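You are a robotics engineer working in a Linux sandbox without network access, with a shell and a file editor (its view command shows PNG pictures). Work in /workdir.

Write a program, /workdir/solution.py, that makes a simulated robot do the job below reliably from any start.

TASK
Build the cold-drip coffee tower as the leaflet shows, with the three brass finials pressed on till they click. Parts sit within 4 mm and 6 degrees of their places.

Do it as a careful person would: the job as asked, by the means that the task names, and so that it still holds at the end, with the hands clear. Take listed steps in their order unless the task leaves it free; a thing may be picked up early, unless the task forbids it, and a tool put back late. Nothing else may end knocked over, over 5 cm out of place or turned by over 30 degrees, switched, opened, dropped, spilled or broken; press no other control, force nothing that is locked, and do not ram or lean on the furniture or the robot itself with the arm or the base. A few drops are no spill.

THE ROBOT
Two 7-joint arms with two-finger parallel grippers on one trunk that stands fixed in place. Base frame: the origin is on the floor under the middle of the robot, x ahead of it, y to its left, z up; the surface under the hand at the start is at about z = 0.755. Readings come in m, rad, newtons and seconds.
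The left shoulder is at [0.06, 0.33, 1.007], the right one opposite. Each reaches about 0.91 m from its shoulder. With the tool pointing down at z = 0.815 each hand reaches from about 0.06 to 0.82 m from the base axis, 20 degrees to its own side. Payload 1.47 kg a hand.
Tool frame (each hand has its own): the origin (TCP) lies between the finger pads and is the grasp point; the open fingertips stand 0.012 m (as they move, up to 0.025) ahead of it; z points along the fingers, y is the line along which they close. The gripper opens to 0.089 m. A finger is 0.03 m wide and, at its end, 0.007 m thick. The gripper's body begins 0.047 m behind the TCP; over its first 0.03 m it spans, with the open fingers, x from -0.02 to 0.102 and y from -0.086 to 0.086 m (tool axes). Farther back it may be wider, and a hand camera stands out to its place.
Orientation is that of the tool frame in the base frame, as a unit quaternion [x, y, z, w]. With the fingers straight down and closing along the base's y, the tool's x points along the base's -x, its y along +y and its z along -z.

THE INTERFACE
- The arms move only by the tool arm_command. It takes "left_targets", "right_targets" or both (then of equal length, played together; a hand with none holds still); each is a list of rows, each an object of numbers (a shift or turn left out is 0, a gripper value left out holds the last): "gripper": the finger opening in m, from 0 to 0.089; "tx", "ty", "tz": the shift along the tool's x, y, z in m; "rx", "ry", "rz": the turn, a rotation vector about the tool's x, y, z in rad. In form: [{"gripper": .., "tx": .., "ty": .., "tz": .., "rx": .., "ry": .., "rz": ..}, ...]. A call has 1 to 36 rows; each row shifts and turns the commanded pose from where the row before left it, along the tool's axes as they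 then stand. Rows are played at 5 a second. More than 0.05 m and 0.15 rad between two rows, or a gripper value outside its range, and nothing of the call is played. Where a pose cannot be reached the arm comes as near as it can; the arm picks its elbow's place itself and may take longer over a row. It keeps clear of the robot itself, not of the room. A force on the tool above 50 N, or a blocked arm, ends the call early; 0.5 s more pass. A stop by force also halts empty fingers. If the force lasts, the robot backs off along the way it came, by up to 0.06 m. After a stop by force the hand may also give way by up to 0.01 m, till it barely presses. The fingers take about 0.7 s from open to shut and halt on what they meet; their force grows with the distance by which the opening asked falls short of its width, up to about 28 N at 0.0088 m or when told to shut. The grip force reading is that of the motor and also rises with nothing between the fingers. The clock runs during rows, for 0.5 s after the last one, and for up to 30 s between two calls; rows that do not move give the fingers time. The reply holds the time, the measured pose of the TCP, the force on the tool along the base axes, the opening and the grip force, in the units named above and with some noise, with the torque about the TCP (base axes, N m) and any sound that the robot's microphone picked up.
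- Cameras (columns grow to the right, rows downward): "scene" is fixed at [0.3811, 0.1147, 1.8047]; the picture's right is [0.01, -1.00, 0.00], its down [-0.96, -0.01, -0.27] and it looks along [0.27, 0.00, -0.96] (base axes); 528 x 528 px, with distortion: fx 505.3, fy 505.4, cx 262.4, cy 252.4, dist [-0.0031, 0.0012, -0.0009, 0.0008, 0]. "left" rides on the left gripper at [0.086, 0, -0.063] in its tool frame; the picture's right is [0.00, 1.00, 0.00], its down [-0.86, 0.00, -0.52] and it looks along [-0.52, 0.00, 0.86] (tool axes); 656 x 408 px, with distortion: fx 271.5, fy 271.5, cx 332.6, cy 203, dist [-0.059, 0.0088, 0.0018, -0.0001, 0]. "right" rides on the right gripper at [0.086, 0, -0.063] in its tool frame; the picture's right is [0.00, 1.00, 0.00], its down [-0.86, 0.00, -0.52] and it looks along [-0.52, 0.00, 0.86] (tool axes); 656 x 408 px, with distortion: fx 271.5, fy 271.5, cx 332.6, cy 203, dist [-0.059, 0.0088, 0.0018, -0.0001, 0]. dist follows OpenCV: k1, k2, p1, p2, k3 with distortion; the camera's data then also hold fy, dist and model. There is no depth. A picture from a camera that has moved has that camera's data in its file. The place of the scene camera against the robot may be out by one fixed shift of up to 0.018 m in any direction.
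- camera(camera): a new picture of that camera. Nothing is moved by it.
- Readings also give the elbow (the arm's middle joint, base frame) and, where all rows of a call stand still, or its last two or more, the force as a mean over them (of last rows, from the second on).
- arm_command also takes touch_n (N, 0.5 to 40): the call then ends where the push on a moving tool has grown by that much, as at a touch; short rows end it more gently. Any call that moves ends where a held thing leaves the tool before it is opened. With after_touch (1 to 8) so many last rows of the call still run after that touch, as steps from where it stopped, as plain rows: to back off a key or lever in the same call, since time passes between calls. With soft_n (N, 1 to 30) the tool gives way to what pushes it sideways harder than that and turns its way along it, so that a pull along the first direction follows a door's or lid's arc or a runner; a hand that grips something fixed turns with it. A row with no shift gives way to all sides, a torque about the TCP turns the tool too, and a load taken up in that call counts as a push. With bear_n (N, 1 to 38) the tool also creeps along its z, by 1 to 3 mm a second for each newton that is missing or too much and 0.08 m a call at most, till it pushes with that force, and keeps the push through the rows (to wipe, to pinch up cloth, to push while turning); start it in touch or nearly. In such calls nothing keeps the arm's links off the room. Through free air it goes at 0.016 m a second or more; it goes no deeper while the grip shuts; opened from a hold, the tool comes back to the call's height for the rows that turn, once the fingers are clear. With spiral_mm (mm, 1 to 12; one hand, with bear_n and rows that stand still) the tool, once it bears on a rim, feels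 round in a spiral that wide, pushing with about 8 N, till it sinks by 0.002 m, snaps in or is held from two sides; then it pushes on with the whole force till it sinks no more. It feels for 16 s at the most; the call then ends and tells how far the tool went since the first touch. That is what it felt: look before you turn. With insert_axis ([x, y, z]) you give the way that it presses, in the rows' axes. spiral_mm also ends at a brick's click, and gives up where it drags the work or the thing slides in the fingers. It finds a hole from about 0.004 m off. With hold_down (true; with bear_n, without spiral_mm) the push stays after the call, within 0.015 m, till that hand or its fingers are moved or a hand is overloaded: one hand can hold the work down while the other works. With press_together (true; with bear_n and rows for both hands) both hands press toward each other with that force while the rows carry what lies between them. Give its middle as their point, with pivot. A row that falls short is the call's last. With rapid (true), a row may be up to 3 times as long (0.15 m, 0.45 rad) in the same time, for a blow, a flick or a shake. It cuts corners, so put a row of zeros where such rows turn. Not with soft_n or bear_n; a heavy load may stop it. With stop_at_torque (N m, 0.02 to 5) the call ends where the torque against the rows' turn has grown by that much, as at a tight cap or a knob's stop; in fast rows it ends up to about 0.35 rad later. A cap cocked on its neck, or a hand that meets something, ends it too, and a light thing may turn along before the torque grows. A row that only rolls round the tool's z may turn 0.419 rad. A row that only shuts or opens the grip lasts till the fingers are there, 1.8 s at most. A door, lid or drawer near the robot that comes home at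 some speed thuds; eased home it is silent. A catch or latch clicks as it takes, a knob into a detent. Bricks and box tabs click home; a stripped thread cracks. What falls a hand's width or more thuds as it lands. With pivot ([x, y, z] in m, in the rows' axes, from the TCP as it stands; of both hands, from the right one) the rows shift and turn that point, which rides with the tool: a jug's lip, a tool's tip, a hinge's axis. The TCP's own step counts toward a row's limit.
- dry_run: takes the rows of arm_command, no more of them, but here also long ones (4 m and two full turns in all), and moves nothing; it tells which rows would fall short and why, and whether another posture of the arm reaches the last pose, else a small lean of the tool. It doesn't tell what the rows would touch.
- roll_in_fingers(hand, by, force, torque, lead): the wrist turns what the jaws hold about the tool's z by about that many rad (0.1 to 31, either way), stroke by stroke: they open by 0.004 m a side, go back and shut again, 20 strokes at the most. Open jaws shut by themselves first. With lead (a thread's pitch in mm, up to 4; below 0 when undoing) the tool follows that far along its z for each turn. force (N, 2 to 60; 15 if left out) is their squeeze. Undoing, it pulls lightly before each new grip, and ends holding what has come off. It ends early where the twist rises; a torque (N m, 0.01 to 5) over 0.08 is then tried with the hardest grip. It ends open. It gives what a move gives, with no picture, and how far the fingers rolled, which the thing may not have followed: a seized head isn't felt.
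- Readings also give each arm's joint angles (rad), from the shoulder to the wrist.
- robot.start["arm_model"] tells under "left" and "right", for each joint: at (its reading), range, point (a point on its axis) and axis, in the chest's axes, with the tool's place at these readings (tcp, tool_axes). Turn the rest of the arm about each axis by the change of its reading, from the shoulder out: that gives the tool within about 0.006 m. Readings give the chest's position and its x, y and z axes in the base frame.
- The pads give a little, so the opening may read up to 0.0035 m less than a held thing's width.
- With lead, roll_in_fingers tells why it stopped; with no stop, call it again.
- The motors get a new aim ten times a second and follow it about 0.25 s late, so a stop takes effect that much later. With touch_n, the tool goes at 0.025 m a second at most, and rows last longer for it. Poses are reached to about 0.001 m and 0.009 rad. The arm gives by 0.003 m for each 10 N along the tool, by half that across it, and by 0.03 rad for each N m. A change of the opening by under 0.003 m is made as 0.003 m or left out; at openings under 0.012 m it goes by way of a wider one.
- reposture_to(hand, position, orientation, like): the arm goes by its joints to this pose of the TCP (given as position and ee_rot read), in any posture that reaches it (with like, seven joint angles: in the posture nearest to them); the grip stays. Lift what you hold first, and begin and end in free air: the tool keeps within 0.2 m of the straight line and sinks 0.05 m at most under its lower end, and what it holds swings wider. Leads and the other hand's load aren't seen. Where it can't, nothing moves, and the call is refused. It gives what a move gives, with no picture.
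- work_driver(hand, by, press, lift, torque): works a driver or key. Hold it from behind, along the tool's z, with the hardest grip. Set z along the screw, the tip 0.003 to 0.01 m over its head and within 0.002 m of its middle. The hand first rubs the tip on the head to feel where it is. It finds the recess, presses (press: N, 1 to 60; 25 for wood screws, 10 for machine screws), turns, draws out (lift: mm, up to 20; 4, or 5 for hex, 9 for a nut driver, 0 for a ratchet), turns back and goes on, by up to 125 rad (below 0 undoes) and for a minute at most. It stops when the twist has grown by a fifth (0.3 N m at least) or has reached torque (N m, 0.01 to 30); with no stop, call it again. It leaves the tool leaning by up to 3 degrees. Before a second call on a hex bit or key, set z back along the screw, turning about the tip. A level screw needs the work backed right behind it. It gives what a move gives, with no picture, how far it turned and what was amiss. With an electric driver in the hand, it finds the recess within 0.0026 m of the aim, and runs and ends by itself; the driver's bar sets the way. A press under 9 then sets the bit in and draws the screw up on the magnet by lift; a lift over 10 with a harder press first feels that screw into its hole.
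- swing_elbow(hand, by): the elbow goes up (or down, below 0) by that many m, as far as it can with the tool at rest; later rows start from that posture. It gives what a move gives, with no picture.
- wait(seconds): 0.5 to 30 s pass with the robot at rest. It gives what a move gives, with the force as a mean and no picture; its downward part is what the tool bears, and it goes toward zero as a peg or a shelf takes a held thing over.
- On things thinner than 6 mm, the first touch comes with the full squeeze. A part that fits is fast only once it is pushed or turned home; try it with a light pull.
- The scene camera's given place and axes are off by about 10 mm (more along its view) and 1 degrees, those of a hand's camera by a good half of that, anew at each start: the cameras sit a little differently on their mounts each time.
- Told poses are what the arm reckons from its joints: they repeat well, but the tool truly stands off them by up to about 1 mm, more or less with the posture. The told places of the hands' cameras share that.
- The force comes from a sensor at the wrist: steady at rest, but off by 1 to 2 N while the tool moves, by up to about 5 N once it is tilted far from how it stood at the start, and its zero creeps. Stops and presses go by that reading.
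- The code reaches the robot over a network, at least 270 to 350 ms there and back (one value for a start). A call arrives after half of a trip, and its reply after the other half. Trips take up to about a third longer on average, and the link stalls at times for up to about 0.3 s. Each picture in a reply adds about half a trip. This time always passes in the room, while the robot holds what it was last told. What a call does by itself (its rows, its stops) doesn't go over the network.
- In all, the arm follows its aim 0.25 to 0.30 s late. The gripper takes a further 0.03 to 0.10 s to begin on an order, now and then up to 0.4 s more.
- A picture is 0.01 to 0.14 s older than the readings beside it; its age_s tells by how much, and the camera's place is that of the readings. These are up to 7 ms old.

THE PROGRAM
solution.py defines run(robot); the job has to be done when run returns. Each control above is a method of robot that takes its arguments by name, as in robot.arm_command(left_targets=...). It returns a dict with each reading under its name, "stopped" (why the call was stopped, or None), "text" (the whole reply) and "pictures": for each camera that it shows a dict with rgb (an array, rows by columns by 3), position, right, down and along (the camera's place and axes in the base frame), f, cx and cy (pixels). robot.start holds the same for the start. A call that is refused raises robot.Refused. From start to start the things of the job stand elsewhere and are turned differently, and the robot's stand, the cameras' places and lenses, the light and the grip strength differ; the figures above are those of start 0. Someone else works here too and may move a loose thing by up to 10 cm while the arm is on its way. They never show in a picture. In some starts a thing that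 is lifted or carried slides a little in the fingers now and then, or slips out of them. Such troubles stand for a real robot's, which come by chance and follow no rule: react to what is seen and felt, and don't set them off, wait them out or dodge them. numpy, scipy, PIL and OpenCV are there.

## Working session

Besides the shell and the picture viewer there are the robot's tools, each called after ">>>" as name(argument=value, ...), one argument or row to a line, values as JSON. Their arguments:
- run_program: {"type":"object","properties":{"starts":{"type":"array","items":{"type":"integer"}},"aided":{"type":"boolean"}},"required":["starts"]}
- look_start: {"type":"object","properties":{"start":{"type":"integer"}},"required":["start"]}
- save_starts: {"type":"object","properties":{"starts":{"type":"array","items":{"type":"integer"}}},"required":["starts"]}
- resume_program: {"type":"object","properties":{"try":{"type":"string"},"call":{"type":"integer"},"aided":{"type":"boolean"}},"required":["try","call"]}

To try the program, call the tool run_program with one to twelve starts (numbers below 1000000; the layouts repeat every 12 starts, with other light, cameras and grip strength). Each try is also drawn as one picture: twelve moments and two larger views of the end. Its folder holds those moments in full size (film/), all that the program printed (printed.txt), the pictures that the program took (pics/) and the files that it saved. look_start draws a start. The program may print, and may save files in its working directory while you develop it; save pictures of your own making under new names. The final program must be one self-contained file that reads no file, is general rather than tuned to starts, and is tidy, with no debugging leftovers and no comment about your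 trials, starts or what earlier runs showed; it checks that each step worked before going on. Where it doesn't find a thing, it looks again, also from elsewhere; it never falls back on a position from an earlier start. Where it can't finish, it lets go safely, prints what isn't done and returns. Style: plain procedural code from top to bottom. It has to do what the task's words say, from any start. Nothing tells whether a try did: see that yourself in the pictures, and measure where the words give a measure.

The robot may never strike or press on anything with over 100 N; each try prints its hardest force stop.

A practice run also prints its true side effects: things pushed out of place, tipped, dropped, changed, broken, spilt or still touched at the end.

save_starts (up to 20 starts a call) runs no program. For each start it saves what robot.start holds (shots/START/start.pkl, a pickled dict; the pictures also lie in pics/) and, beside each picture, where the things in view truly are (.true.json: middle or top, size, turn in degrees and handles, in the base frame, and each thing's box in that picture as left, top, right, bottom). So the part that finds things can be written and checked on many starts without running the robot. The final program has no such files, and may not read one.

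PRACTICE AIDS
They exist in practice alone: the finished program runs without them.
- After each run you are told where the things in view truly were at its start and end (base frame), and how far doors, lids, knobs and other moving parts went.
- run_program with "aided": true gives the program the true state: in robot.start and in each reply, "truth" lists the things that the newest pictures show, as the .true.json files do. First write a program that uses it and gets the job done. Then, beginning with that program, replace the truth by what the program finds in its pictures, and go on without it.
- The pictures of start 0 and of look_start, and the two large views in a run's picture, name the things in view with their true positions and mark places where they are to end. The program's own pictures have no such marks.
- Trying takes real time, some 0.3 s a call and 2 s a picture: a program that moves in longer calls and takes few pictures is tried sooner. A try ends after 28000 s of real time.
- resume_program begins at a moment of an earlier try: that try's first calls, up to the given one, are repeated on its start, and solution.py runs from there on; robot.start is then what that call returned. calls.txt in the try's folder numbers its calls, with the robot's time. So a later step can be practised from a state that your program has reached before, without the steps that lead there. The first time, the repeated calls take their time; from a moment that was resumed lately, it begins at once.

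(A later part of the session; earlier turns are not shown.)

View /workdir/v/a.png

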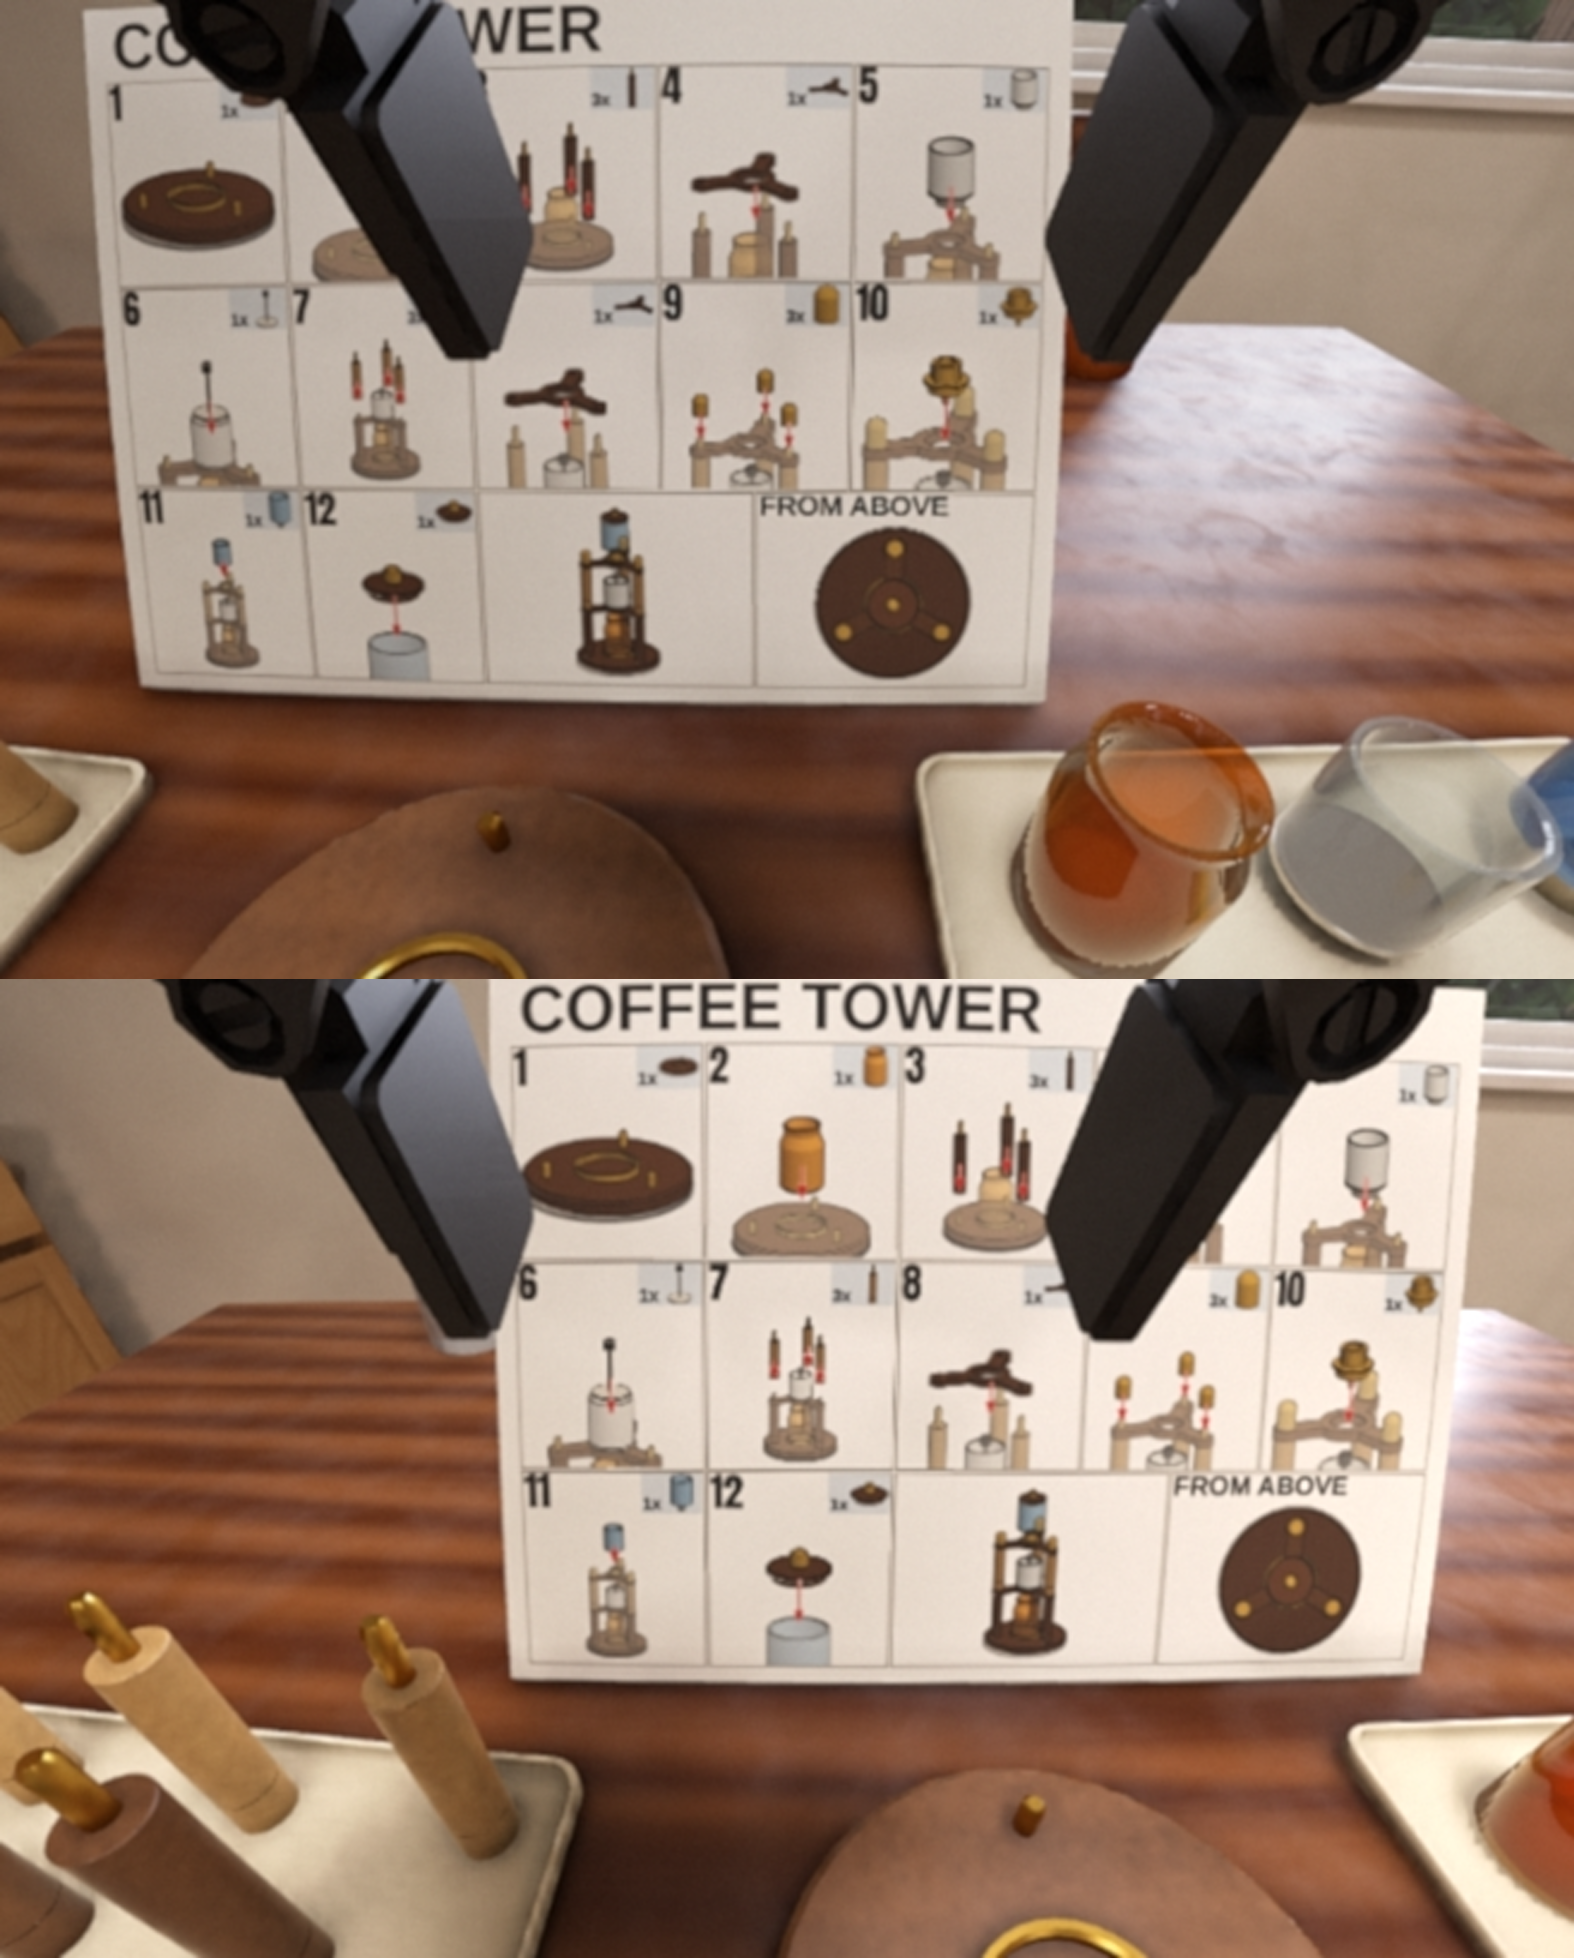

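View /workdir/v/b.png

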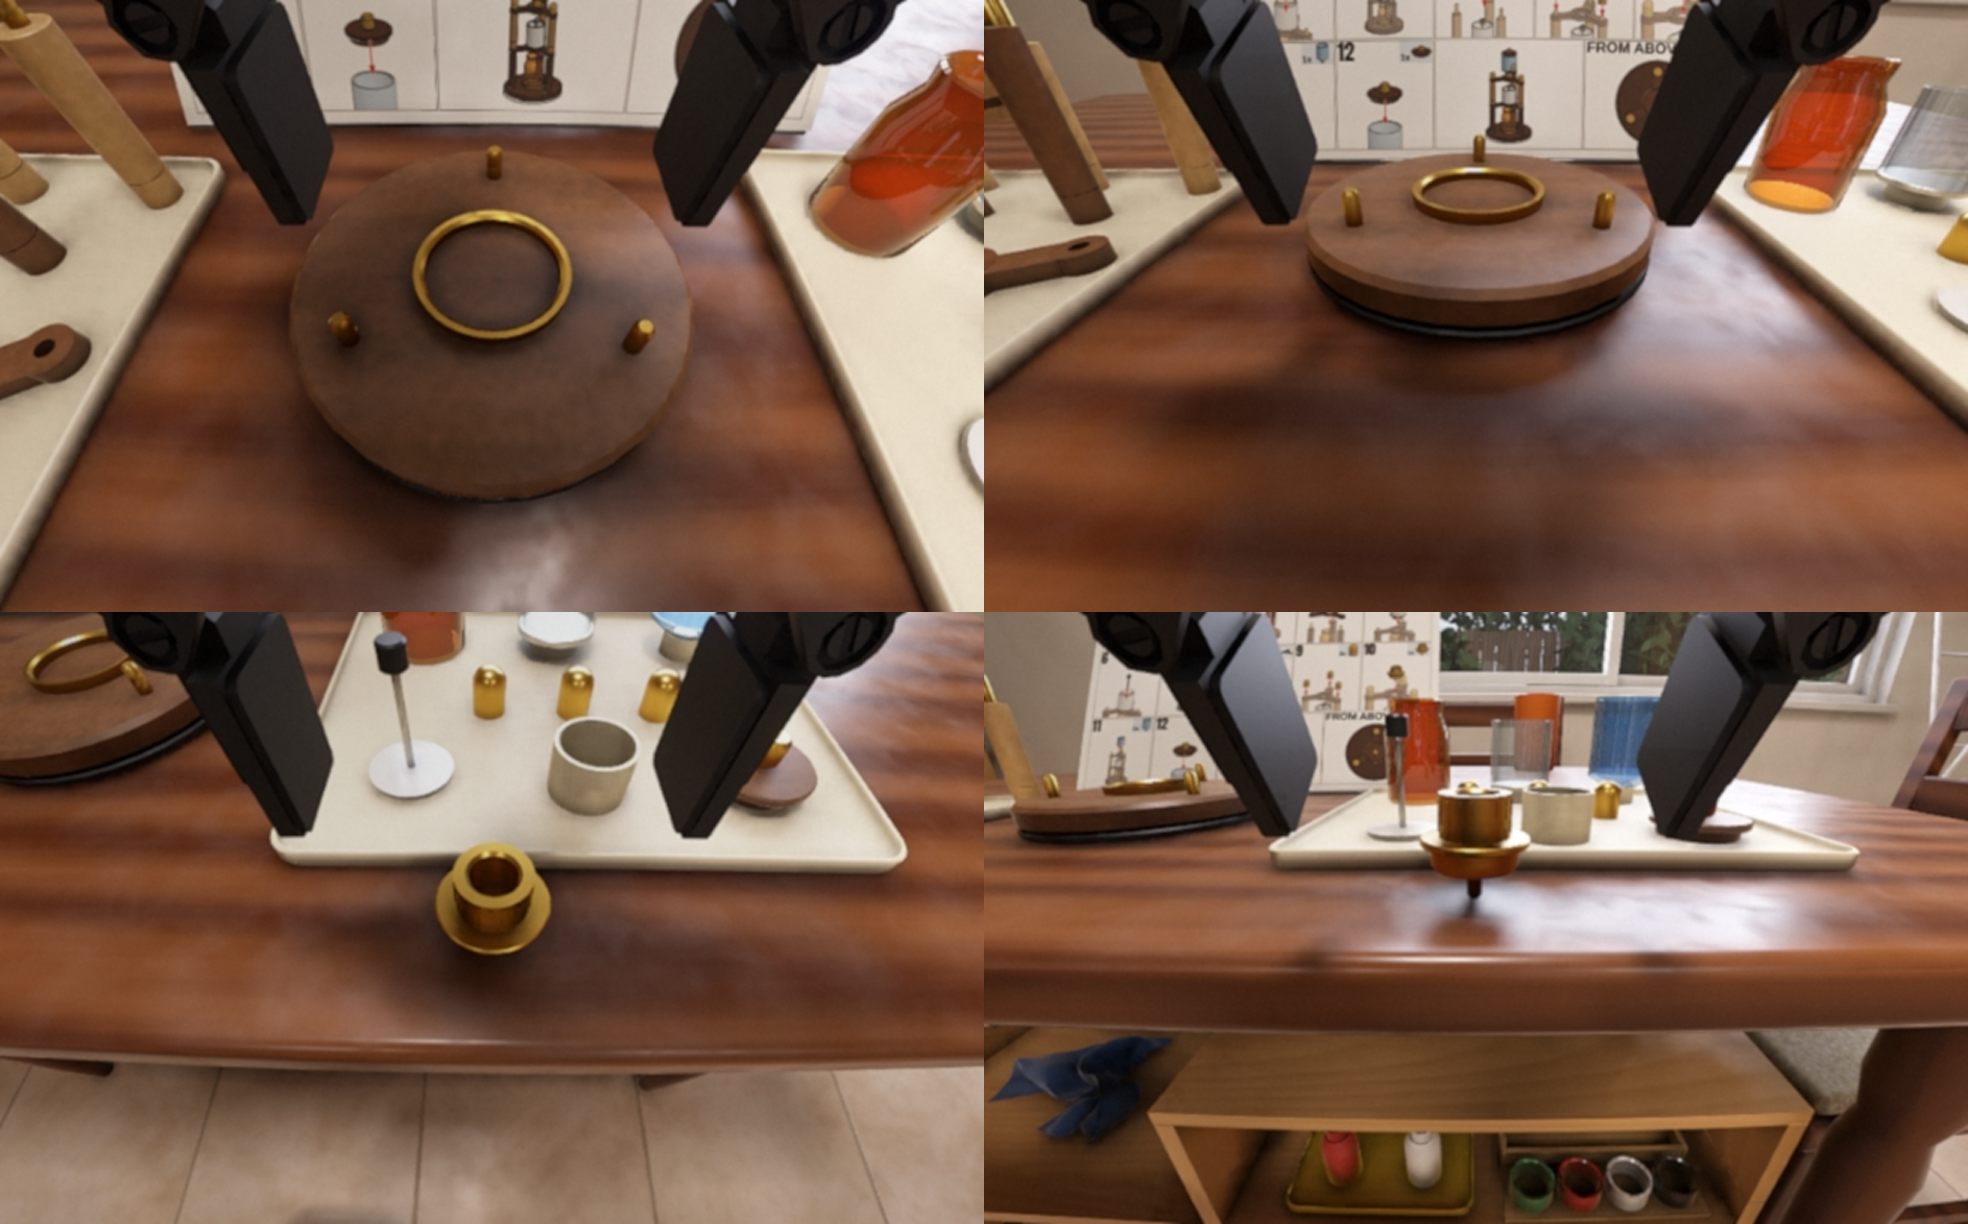

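View /workdir/v/c.png

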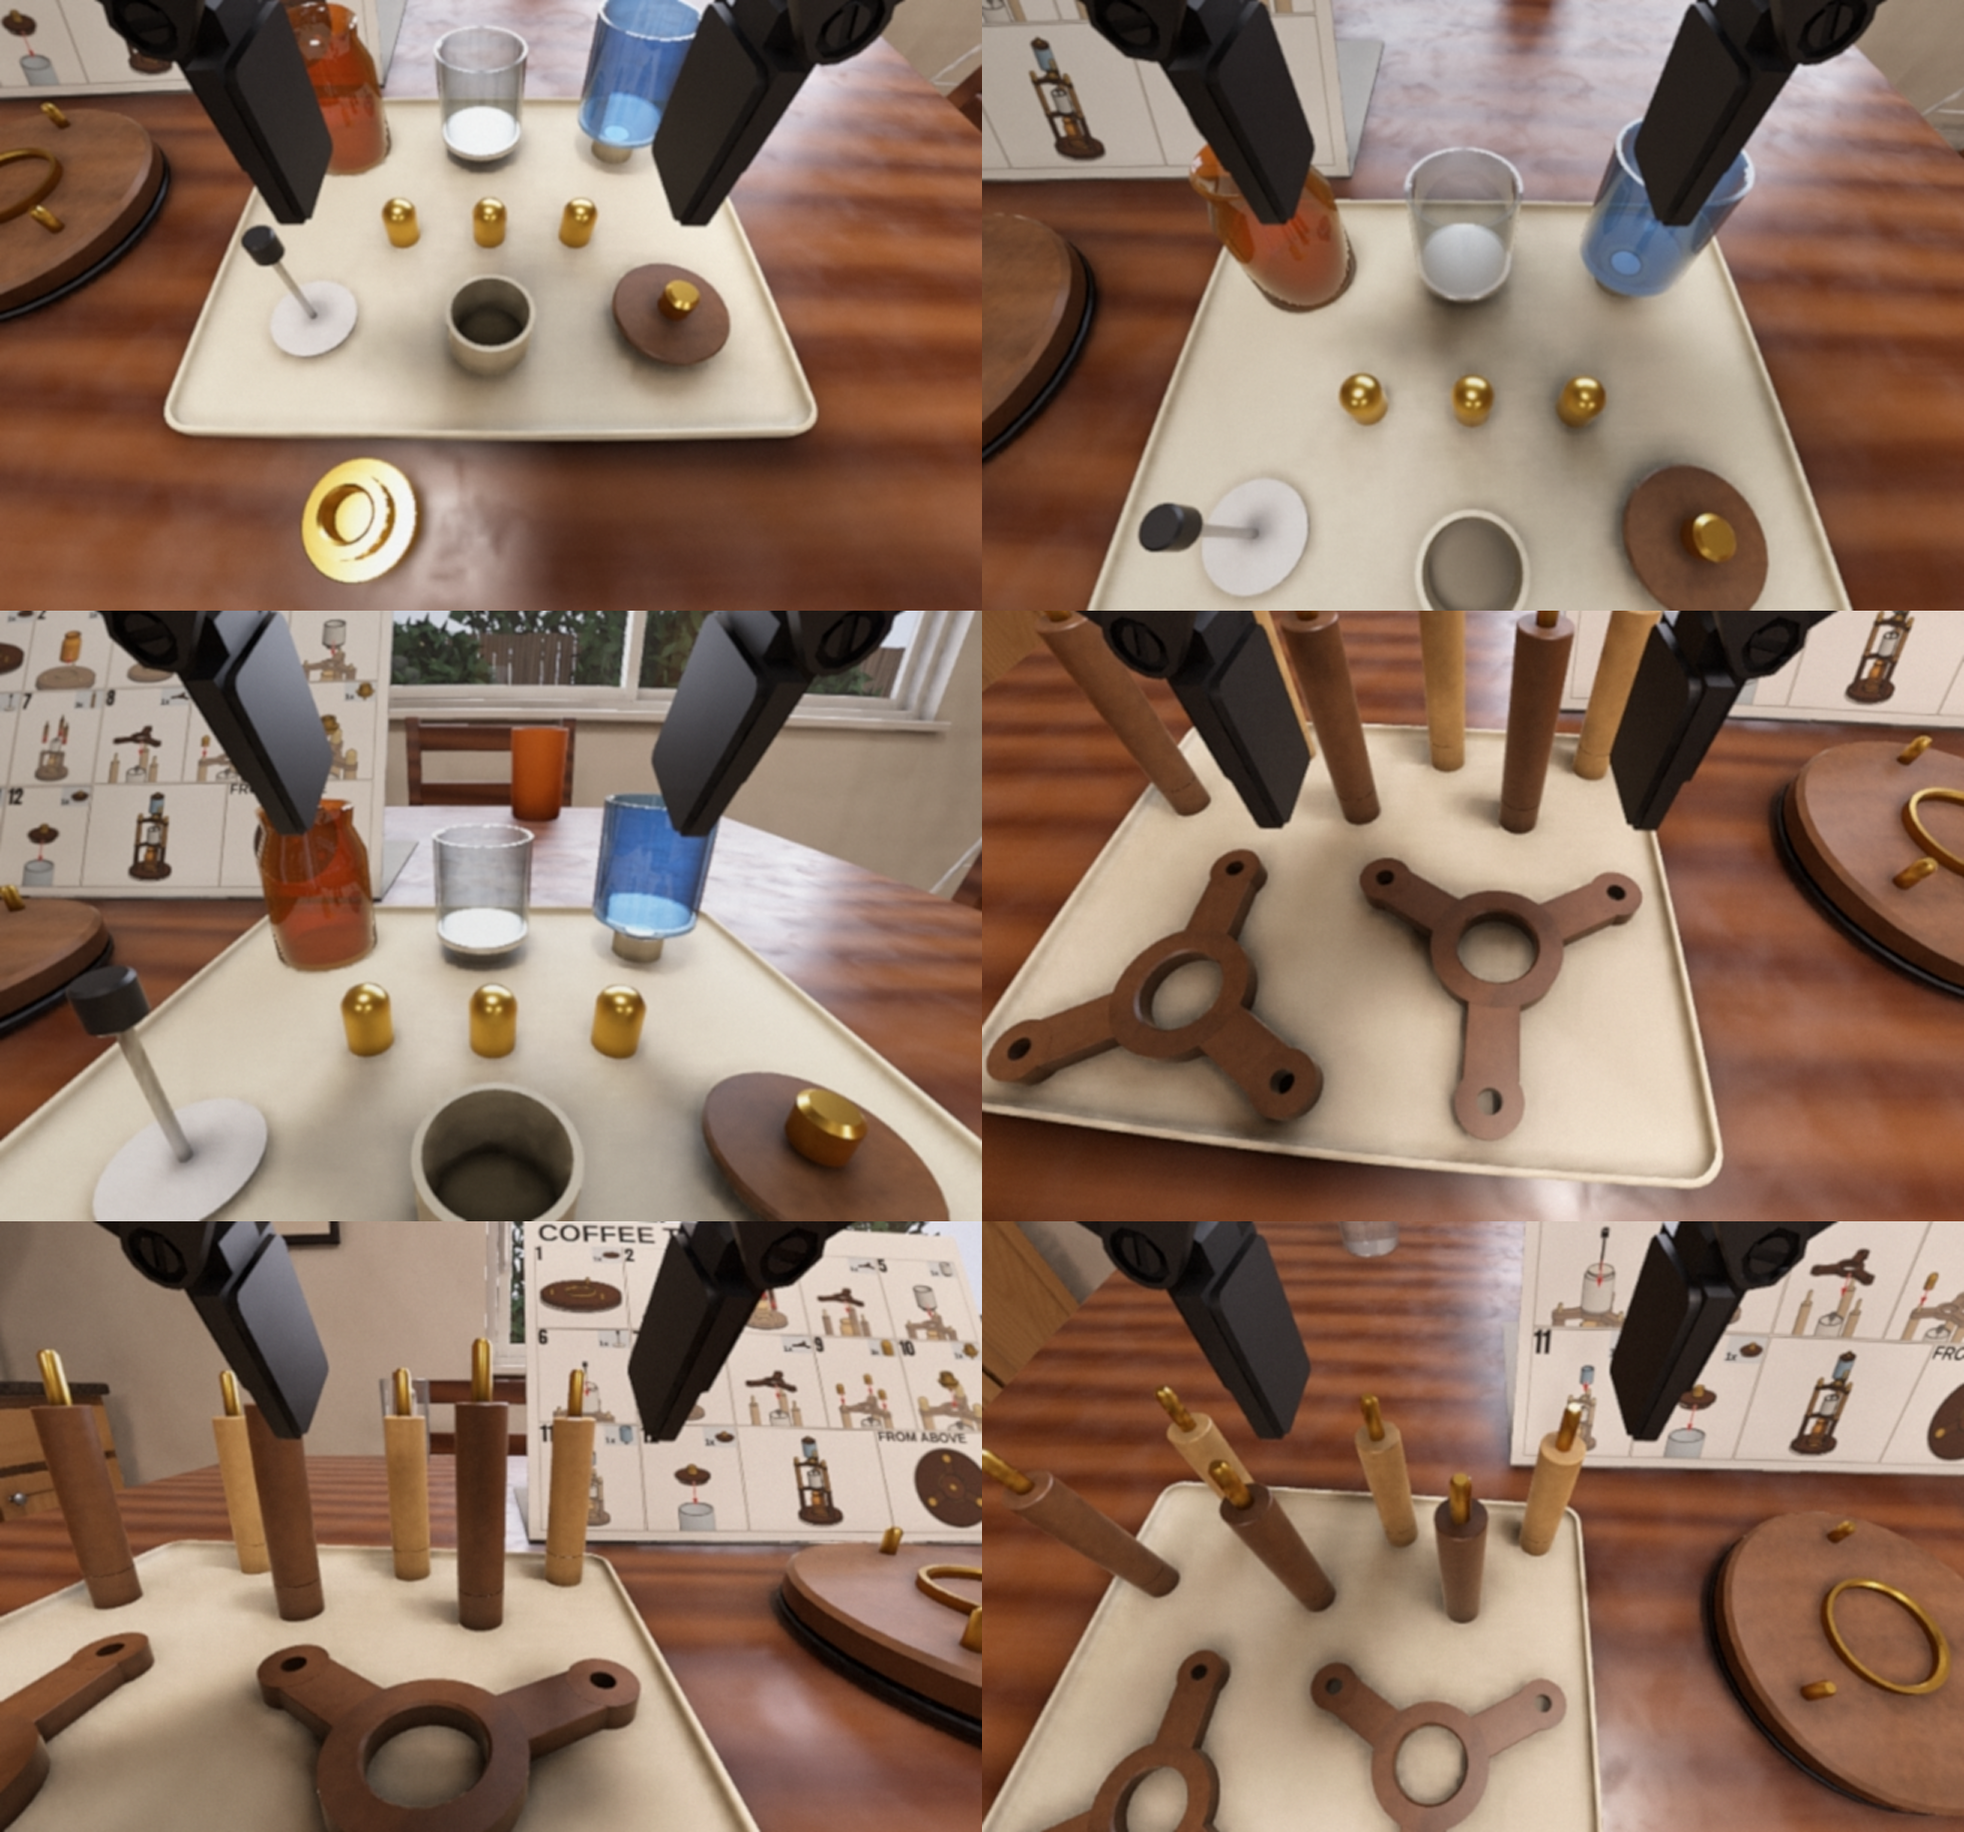

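```bash
cd /workdir; df -h . | tail -1; cat > dev/lib0.py <<'EOF'
import math, pickle, time
import numpy as np
import cv2
from scipy.spatial.transform import Rotation as Rot

S = {}
D = math.radians
SH = {'left':np.array([0.06,0.33,1.007]),'right':np.array([0.06,-0.33,1.007])}
def ori(head=0., tilt=0.):
    f=np.array([math.cos(head),math.sin(head),0]);u=np.array([0,0,1.])
    z=math.sin(tilt)*f-math.cos(tilt)*u; x=math.cos(tilt)*f+math.sin(tilt)*u
    return np.column_stack([x,np.cross(z,x),z])
def radial(h,p): return math.atan2(p[1]-SH[h][1],p[0]-SH[h][0])
def pose(h):
    r=S['r']; return np.array(r[h+'_position']), Rot.from_quat(r[h+'_ee_rot']).as_matrix()
def rows_to(p0,R0,p1,R1,step=0.045,astep=0.14,grip=None,nmin=1):
    rv=Rot.from_matrix(R0.T@R1).as_rotvec()
    n=max(nmin,int(math.ceil(np.linalg.norm(p1-p0)/step)),int(math.ceil(np.linalg.norm(rv)/astep)))
    rows=[];R=R0
    for i in range(n):
        t=R.T@(p1-p0)/n
        row=dict(tx=float(t[0]),ty=float(t[1]),tz=float(t[2]),rx=float(rv[0]/n),ry=float(rv[1]/n),rz=float(rv[2]/n))
        if grip is not None: row['gripper']=float(grip)
        rows.append(row); R=R@Rot.from_rotvec(rv/n).as_matrix()
    return rows
def cmd(h,rows,**kw):
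    r=S['robot'].arm_command(**{h+'_targets':rows},**kw); S['r']=r; return r
def extra(r):
    return {k:v for k,v in r.items() if not k.startswith(('left_','right_','chest','left j','right j')) and k not in('text','truth','pictures','time') and v is not None}
def report(h,p,R,tag='move'):
    r=S['r'];p1,R1=pose(h)
    print(tag,h,np.round(p1,4),'err',np.round((p1-p)*1000,1),np.round(Rot.from_matrix(R1@R.T).as_rotvec(),3),'t',r['time'],'F',r[h+'_contact_force'],'w',r[h+'_width'],r[h+'_finger_force'],'q',np.round(r[h+'_joint angles'],2).tolist(),extra(r))
def move(h,p,R=None,grip=None,step=0.045,still=1,**kw):
    p0,R0=pose(h); p=np.array(p,float)
    if R is None: R=R0
    rows=rows_to(p0,R0,p,R,step=step,grip=grip)+[dict(tx=0.)]*still
    while rows:
        r=cmd(h,rows[:36],**kw); rows=rows[36:]
        if r['stopped']: break
    report(h,p,R)
    return r
def grip(h,w,n=2):
    p,R=pose(h); r=cmd(h,[dict(gripper=w)]+[dict(tx=0.)]*n); report(h,p,R,'grip %.3f'%w); return r
def flip(h):
    q=S['r'][h+'_joint angles'][6]; ax=S['robot'].start['arm_model'][h]['axis'][6][2]
    a=q*ax   # turn about tool z that brings joint 7 to zero
    n=int(abs(a)/0.4)+1
    p,R=pose(h); cmd(h,[dict(rz=a/n)]*n); report(h,p,R,'flip')
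PICS=[]
def snap(c,tag=''):
    r=S['robot'].camera(camera=c); S['t']=r.get('truth')
    pic=r['pictures'][c]
    PICS.append(dict(tag=tag,cam=c,pic=pic,truth=r.get('truth'),read={k:v for k,v in S['r'].items() if k not in('pictures','text')}))
    return pic
def truth(name,t=None):
    return [x for x in (t or S['robot'].start['truth']) if x['name']==name]
def dump():
    pickle.dump(PICS,open('pics.pkl','wb'))
def cam_pose(target,dist,head,tilt):
    R=ori(head,tilt)
    along=R@np.array([-0.517,0,0.856])
    c=np.array(target)-dist*along
    return c-R@np.array([0.086,0,-0.063]),R
EOF
cat > dev/e2.py <<'EOF'
def run(robot):
    S['robot']=robot; S['r']=robot.start
    try: go(robot)
    finally: dump()
def go(robot):
    b=np.array(truth('tower base')[0]['centre'])
    park={'left':[0.45,0.45,1.05],'right':[0.45,-0.45,1.05]}
    for h in park:
        flip(h); move(h,park[h],ori(0,D(31))); snap(h,'park')
    snap('scene','scene')
    h='right'
    p,R=pose(h); p=np.array([0.5,-0.3,1.0]); R=ori(0,D(31))
    move(h,p,R,still=0)
    for k in range(3): cmd(h,[dict(tx=0.)]); report(h,p,R,'still')
    for k in range(4): cmd(h,[dict(ty=0.0005)]); report(h,p,R,'ty.5')
    for k in range(4): cmd(h,[dict(ty=-0.0005)]); report(h,p,R,'ty-.5')
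    for k in range(3): cmd(h,[dict(ry=0.004)]); report(h,p,R,'ry')
    for k in range(3): cmd(h,[dict(ry=-0.004)]); report(h,p,R,'ry-')
    move(h,park[h])
    for h in park:
        a=radial(h,b)
        T=b+[0.0,0,0]
        for i,(da,t,d) in enumerate([(0,31,.3),(50,15,.28),(-50,15,.28),(0,60,.3),(25,45,.25),(-25,45,.25),(0,31,.2),(0,10,.2),(70,10,.2),(-70,10,.2)]):
            p,R=cam_pose(T,d,a+D(da),D(t)); p[2]=max(p[2],0.93)
            move(h,p,R); snap(h,'cal%d'%i)
        move(h,[b[0]-0.1,b[1],1.0],ori(a,D(31)))
        if h=='right':
            for w in [0.089,0.07,0.056,0.04,0.028,0.018,0.0]:
                move(h,[b[0]-0.15,b[1],0.79],ori(a,0),grip=w,still=3); snap(h,'w%.3f'%w)
                move(h,[b[0]-0.15,b[1],0.76],ori(a,0),touch_n=3,step=0.002,still=0)
            for t in [15,30,45]:
                move(h,[b[0]-0.15,b[1],0.795],ori(a,D(t)),grip=0.018,still=3)
                move(h,[b[0]-0.15,b[1],0.76],ori(a,D(t)),touch_n=3,step=0.002,still=0)
            move(h,[b[0]-0.15,b[1],0.95],ori(a,D(31)),grip=0.089)
        move(h,park[h],ori(0,D(31)))
    # one hand looks at the other
    p,R=cam_pose([0.52,-0.05,1.08],0.27,D(-75),D(100)); move('left',p,R)
    move('right',[0.52,-0.05,1.03],ori(D(15),0)); snap('left','side89')
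    grip('right',0.02); snap('left','side20')
    move('right',[0.52,-0.05,1.03],ori(D(105),0)); snap('left','front20')
    grip('right',0.056); snap('left','front56')
    grip('right',0.089); snap('left','front89')
    move('right',[0.52,-0.05,1.03],ori(D(-75),0)); snap('left','back89')
    snap('scene','scene2')
EOF
cat dev/lib0.py dev/e2.py > solution.py
```

```text
/dev/vda        252G  1.4G   80G   2% /
```

>>> run_program(
  starts=[2],
  aided=true,
)

```text
start 2: the program ran to its end; ended at 167 s after 112 calls; force stops 0; side effects: none; picture: runs/004_start2/film.png
truly, at the start (base frame, m): tower base middle [0.606, 0.007, 0.775], turned -91.0 degrees; dark post middle [0.641, 0.439, 0.822], turned -93.0 degrees; pale post middle [0.687, 0.384, 0.818], turned -93.0 degrees; dark post middle [0.635, 0.334, 0.822], turned -93.0 degrees; pale post middle [0.681, 0.287, 0.818], turned -93.0 degrees; dark post middle [0.629, 0.244, 0.822], turned -93.0 degrees; pale post middle [0.676, 0.197, 0.818], turned -93.0 degrees; tower bracket middle [0.536, 0.391, 0.765], turned -93.0 degrees; tower bracket middle [0.553, 0.272, 0.765], turned -33.0 degrees; amber carafe middle [0.66, -0.2, 0.801], turned -90.0 degrees; coffee chamber middle [0.66, -0.29, 0.794], turned -90.0 degrees; ceramic filter middle [0.525, -0.205, 0.793], turned -90.0 degrees; drip nozzle middle [0.432, -0.247, 0.775], turned 96.0 degrees; water reservoir middle [0.66, -0.38, 0.803], turned -90.0 degrees; reservoir lid middle [0.525, -0.385, 0.773], turned -90.0 degrees; brass finial middle [0.582, -0.245, 0.773], turned -90.0 degrees
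truly, at the end (base frame, m): tower base middle [0.606, 0.007, 0.775], turned -91.0 degrees; dark post middle [0.641, 0.439, 0.822], turned -93.0 degrees; pale post middle [0.687, 0.384, 0.818], turned -93.0 degrees; dark post middle [0.635, 0.334, 0.822], turned -93.0 degrees; pale post middle [0.681, 0.287, 0.818], turned -93.0 degrees; dark post middle [0.629, 0.244, 0.822], turned -93.0 degrees; pale post middle [0.676, 0.197, 0.818], turned -93.0 degrees; tower bracket middle [0.553, 0.272, 0.765], turned -33.0 degrees; amber carafe middle [0.66, -0.2, 0.801], turned -90.0 degrees; coffee chamber middle [0.66, -0.29, 0.794], turned -90.0 degrees; ceramic filter middle [0.525, -0.205, 0.793], turned -90.0 degrees; drip nozzle middle [0.432, -0.247, 0.775], turned 96.0 degrees; water reservoir middle [0.66, -0.38, 0.803], turned -90.0 degrees; reservoir lid middle [0.525, -0.385, 0.773], turned -90.0 degrees; brass finial middle [0.582, -0.245, 0.773], turned -90.0 degrees; brass finial middle [0.582, -0.295, 0.773], turned -90.0 degrees
.4566 0.0068 0.7839] err [ 0.6 -0.2 23.9] [-0.005  0.001  0.002] t 143.4 F [-0.8, -0.5, 0.4] w 0.018 0.0 q [1.82, 1.23, -1.32, 2.44, -0.74, -0.97, 1.56] {'stopped': "stopped in row 8 (right hand): the force on the tool changed by as much as was asked; the commanded pose now lies on the row's line, as far along as the tool got", 'stopped in row 8 (right hand)': "the force on the tool changed by as much as was asked; the commanded pose now lies on the row's line, as far along as the tool got"}
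move right [0.4546 0.0072 0.9494] err [-1.4  0.2 -0.6] [ 0.003 -0.004  0.003] t 145.2 F [-0.4, -0.5, -0.2] w 0.0887 0.0 q [1.79, 0.91, -1.67, 1.95, -1.83, -1.02, 2.3] {}
move right [ 0.4499 -0.45    1.0507] err [-0.1  0.   0.7] [-0.001  0.003 -0.002] t 148.4 F [-0.2, -0.3, -0.5] w 0.0887 0.1 q [1.31, 0.44, -2.14, 2.06, -2.27, -1.08, 2.0] {}
move left [0.4744 0.1188 1.1039] err [-0.3 -0.1  0.3] [ 0.003  0.003 -0.002] t 152.0 F [-0.1, 0.4, 0.3] w 0.0887 0.0 q [1.67, -1.63, -1.34, 2.64, 0.3, 0.13, -1.67] {}
move right [ 0.5126 -0.0889  1.0321] err [ -7.4 -38.9   2.1] [ 0.009 -0.053 -0.023] t 155.1 F [-0.2, 0.2, -0.2] w 0.0887 0.0 q [0.83, 0.87, -1.02, 0.82, -2.42, -1.66, 3.06] {'right hand out of reach, approached as far as the arm can': 'row 10 (row 10: joint 6, 7 at its end (1 is at the shoulder); short by 0.04 m and 0.052 rad)'}
grip 0.020 right [ 0.5127 -0.089   1.0321] err [ 0.1 -0.1  0. ] [0. 0. 0.] t 157.6 F [-0.3, 0.0, -0.2] w 0.0195 0.1 q [0.83, 0.87, -1.02, 0.82, -2.42, -1.66, 3.06] {}
move right [ 0.5139 -0.075   1.0309] err [ -6.1 -25.    0.9] [ 0.04  -0.03  -0.996] t 159.9 F [0.0, -0.3, 0.4] w 0.0195 0.0 q [0.55, 0.85, -0.14, 0.59, -3.04, -1.65, 2.78] {'right hand out of reach, approached as far as the arm can': 'row 5 (row 5: joint 5, 6 at its end (1 is at the shoulder); short by 0.003 m and 0.07 rad)'}
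grip 0.056 right [ 0.5129 -0.0758  1.031 ] err [-1.  -0.8  0.1] [0.001 0.003 0.002] t 162.2 F [0.0, -0.3, 0.0] w 0.0555 0.1 q [0.55, 0.84, -0.14, 0.61, -3.04, -1.65, 2.78] {}
grip 0.089 right [ 0.5129 -0.0758  1.031 ] err [0. 0. 0.] [0. 0. 0.] t 164.4 F [0.0, -0.3, 0.0] w 0.0887 0.0 q [0.55, 0.84, -0.14, 0.61, -3.04, -1.65, 2.78] {}
move right [ 0.5131 -0.0729  1.0306] err [ -6.9 -22.9   0.6] [-0.034 -0.044  1.879] t 166.3 F [-0.2, -0.1, 0.0] w 0.0887 0.0 q [0.57, 0.87, -0.21, 0.57, -2.99, -1.66, 3.03] {'right hand out of reach, approached as far as the arm can': 'row 3 (row 3: joint 5, 6, 7 at its end (1 is at the shoulder); short by 0.003 m and 0.14 rad)'}
```

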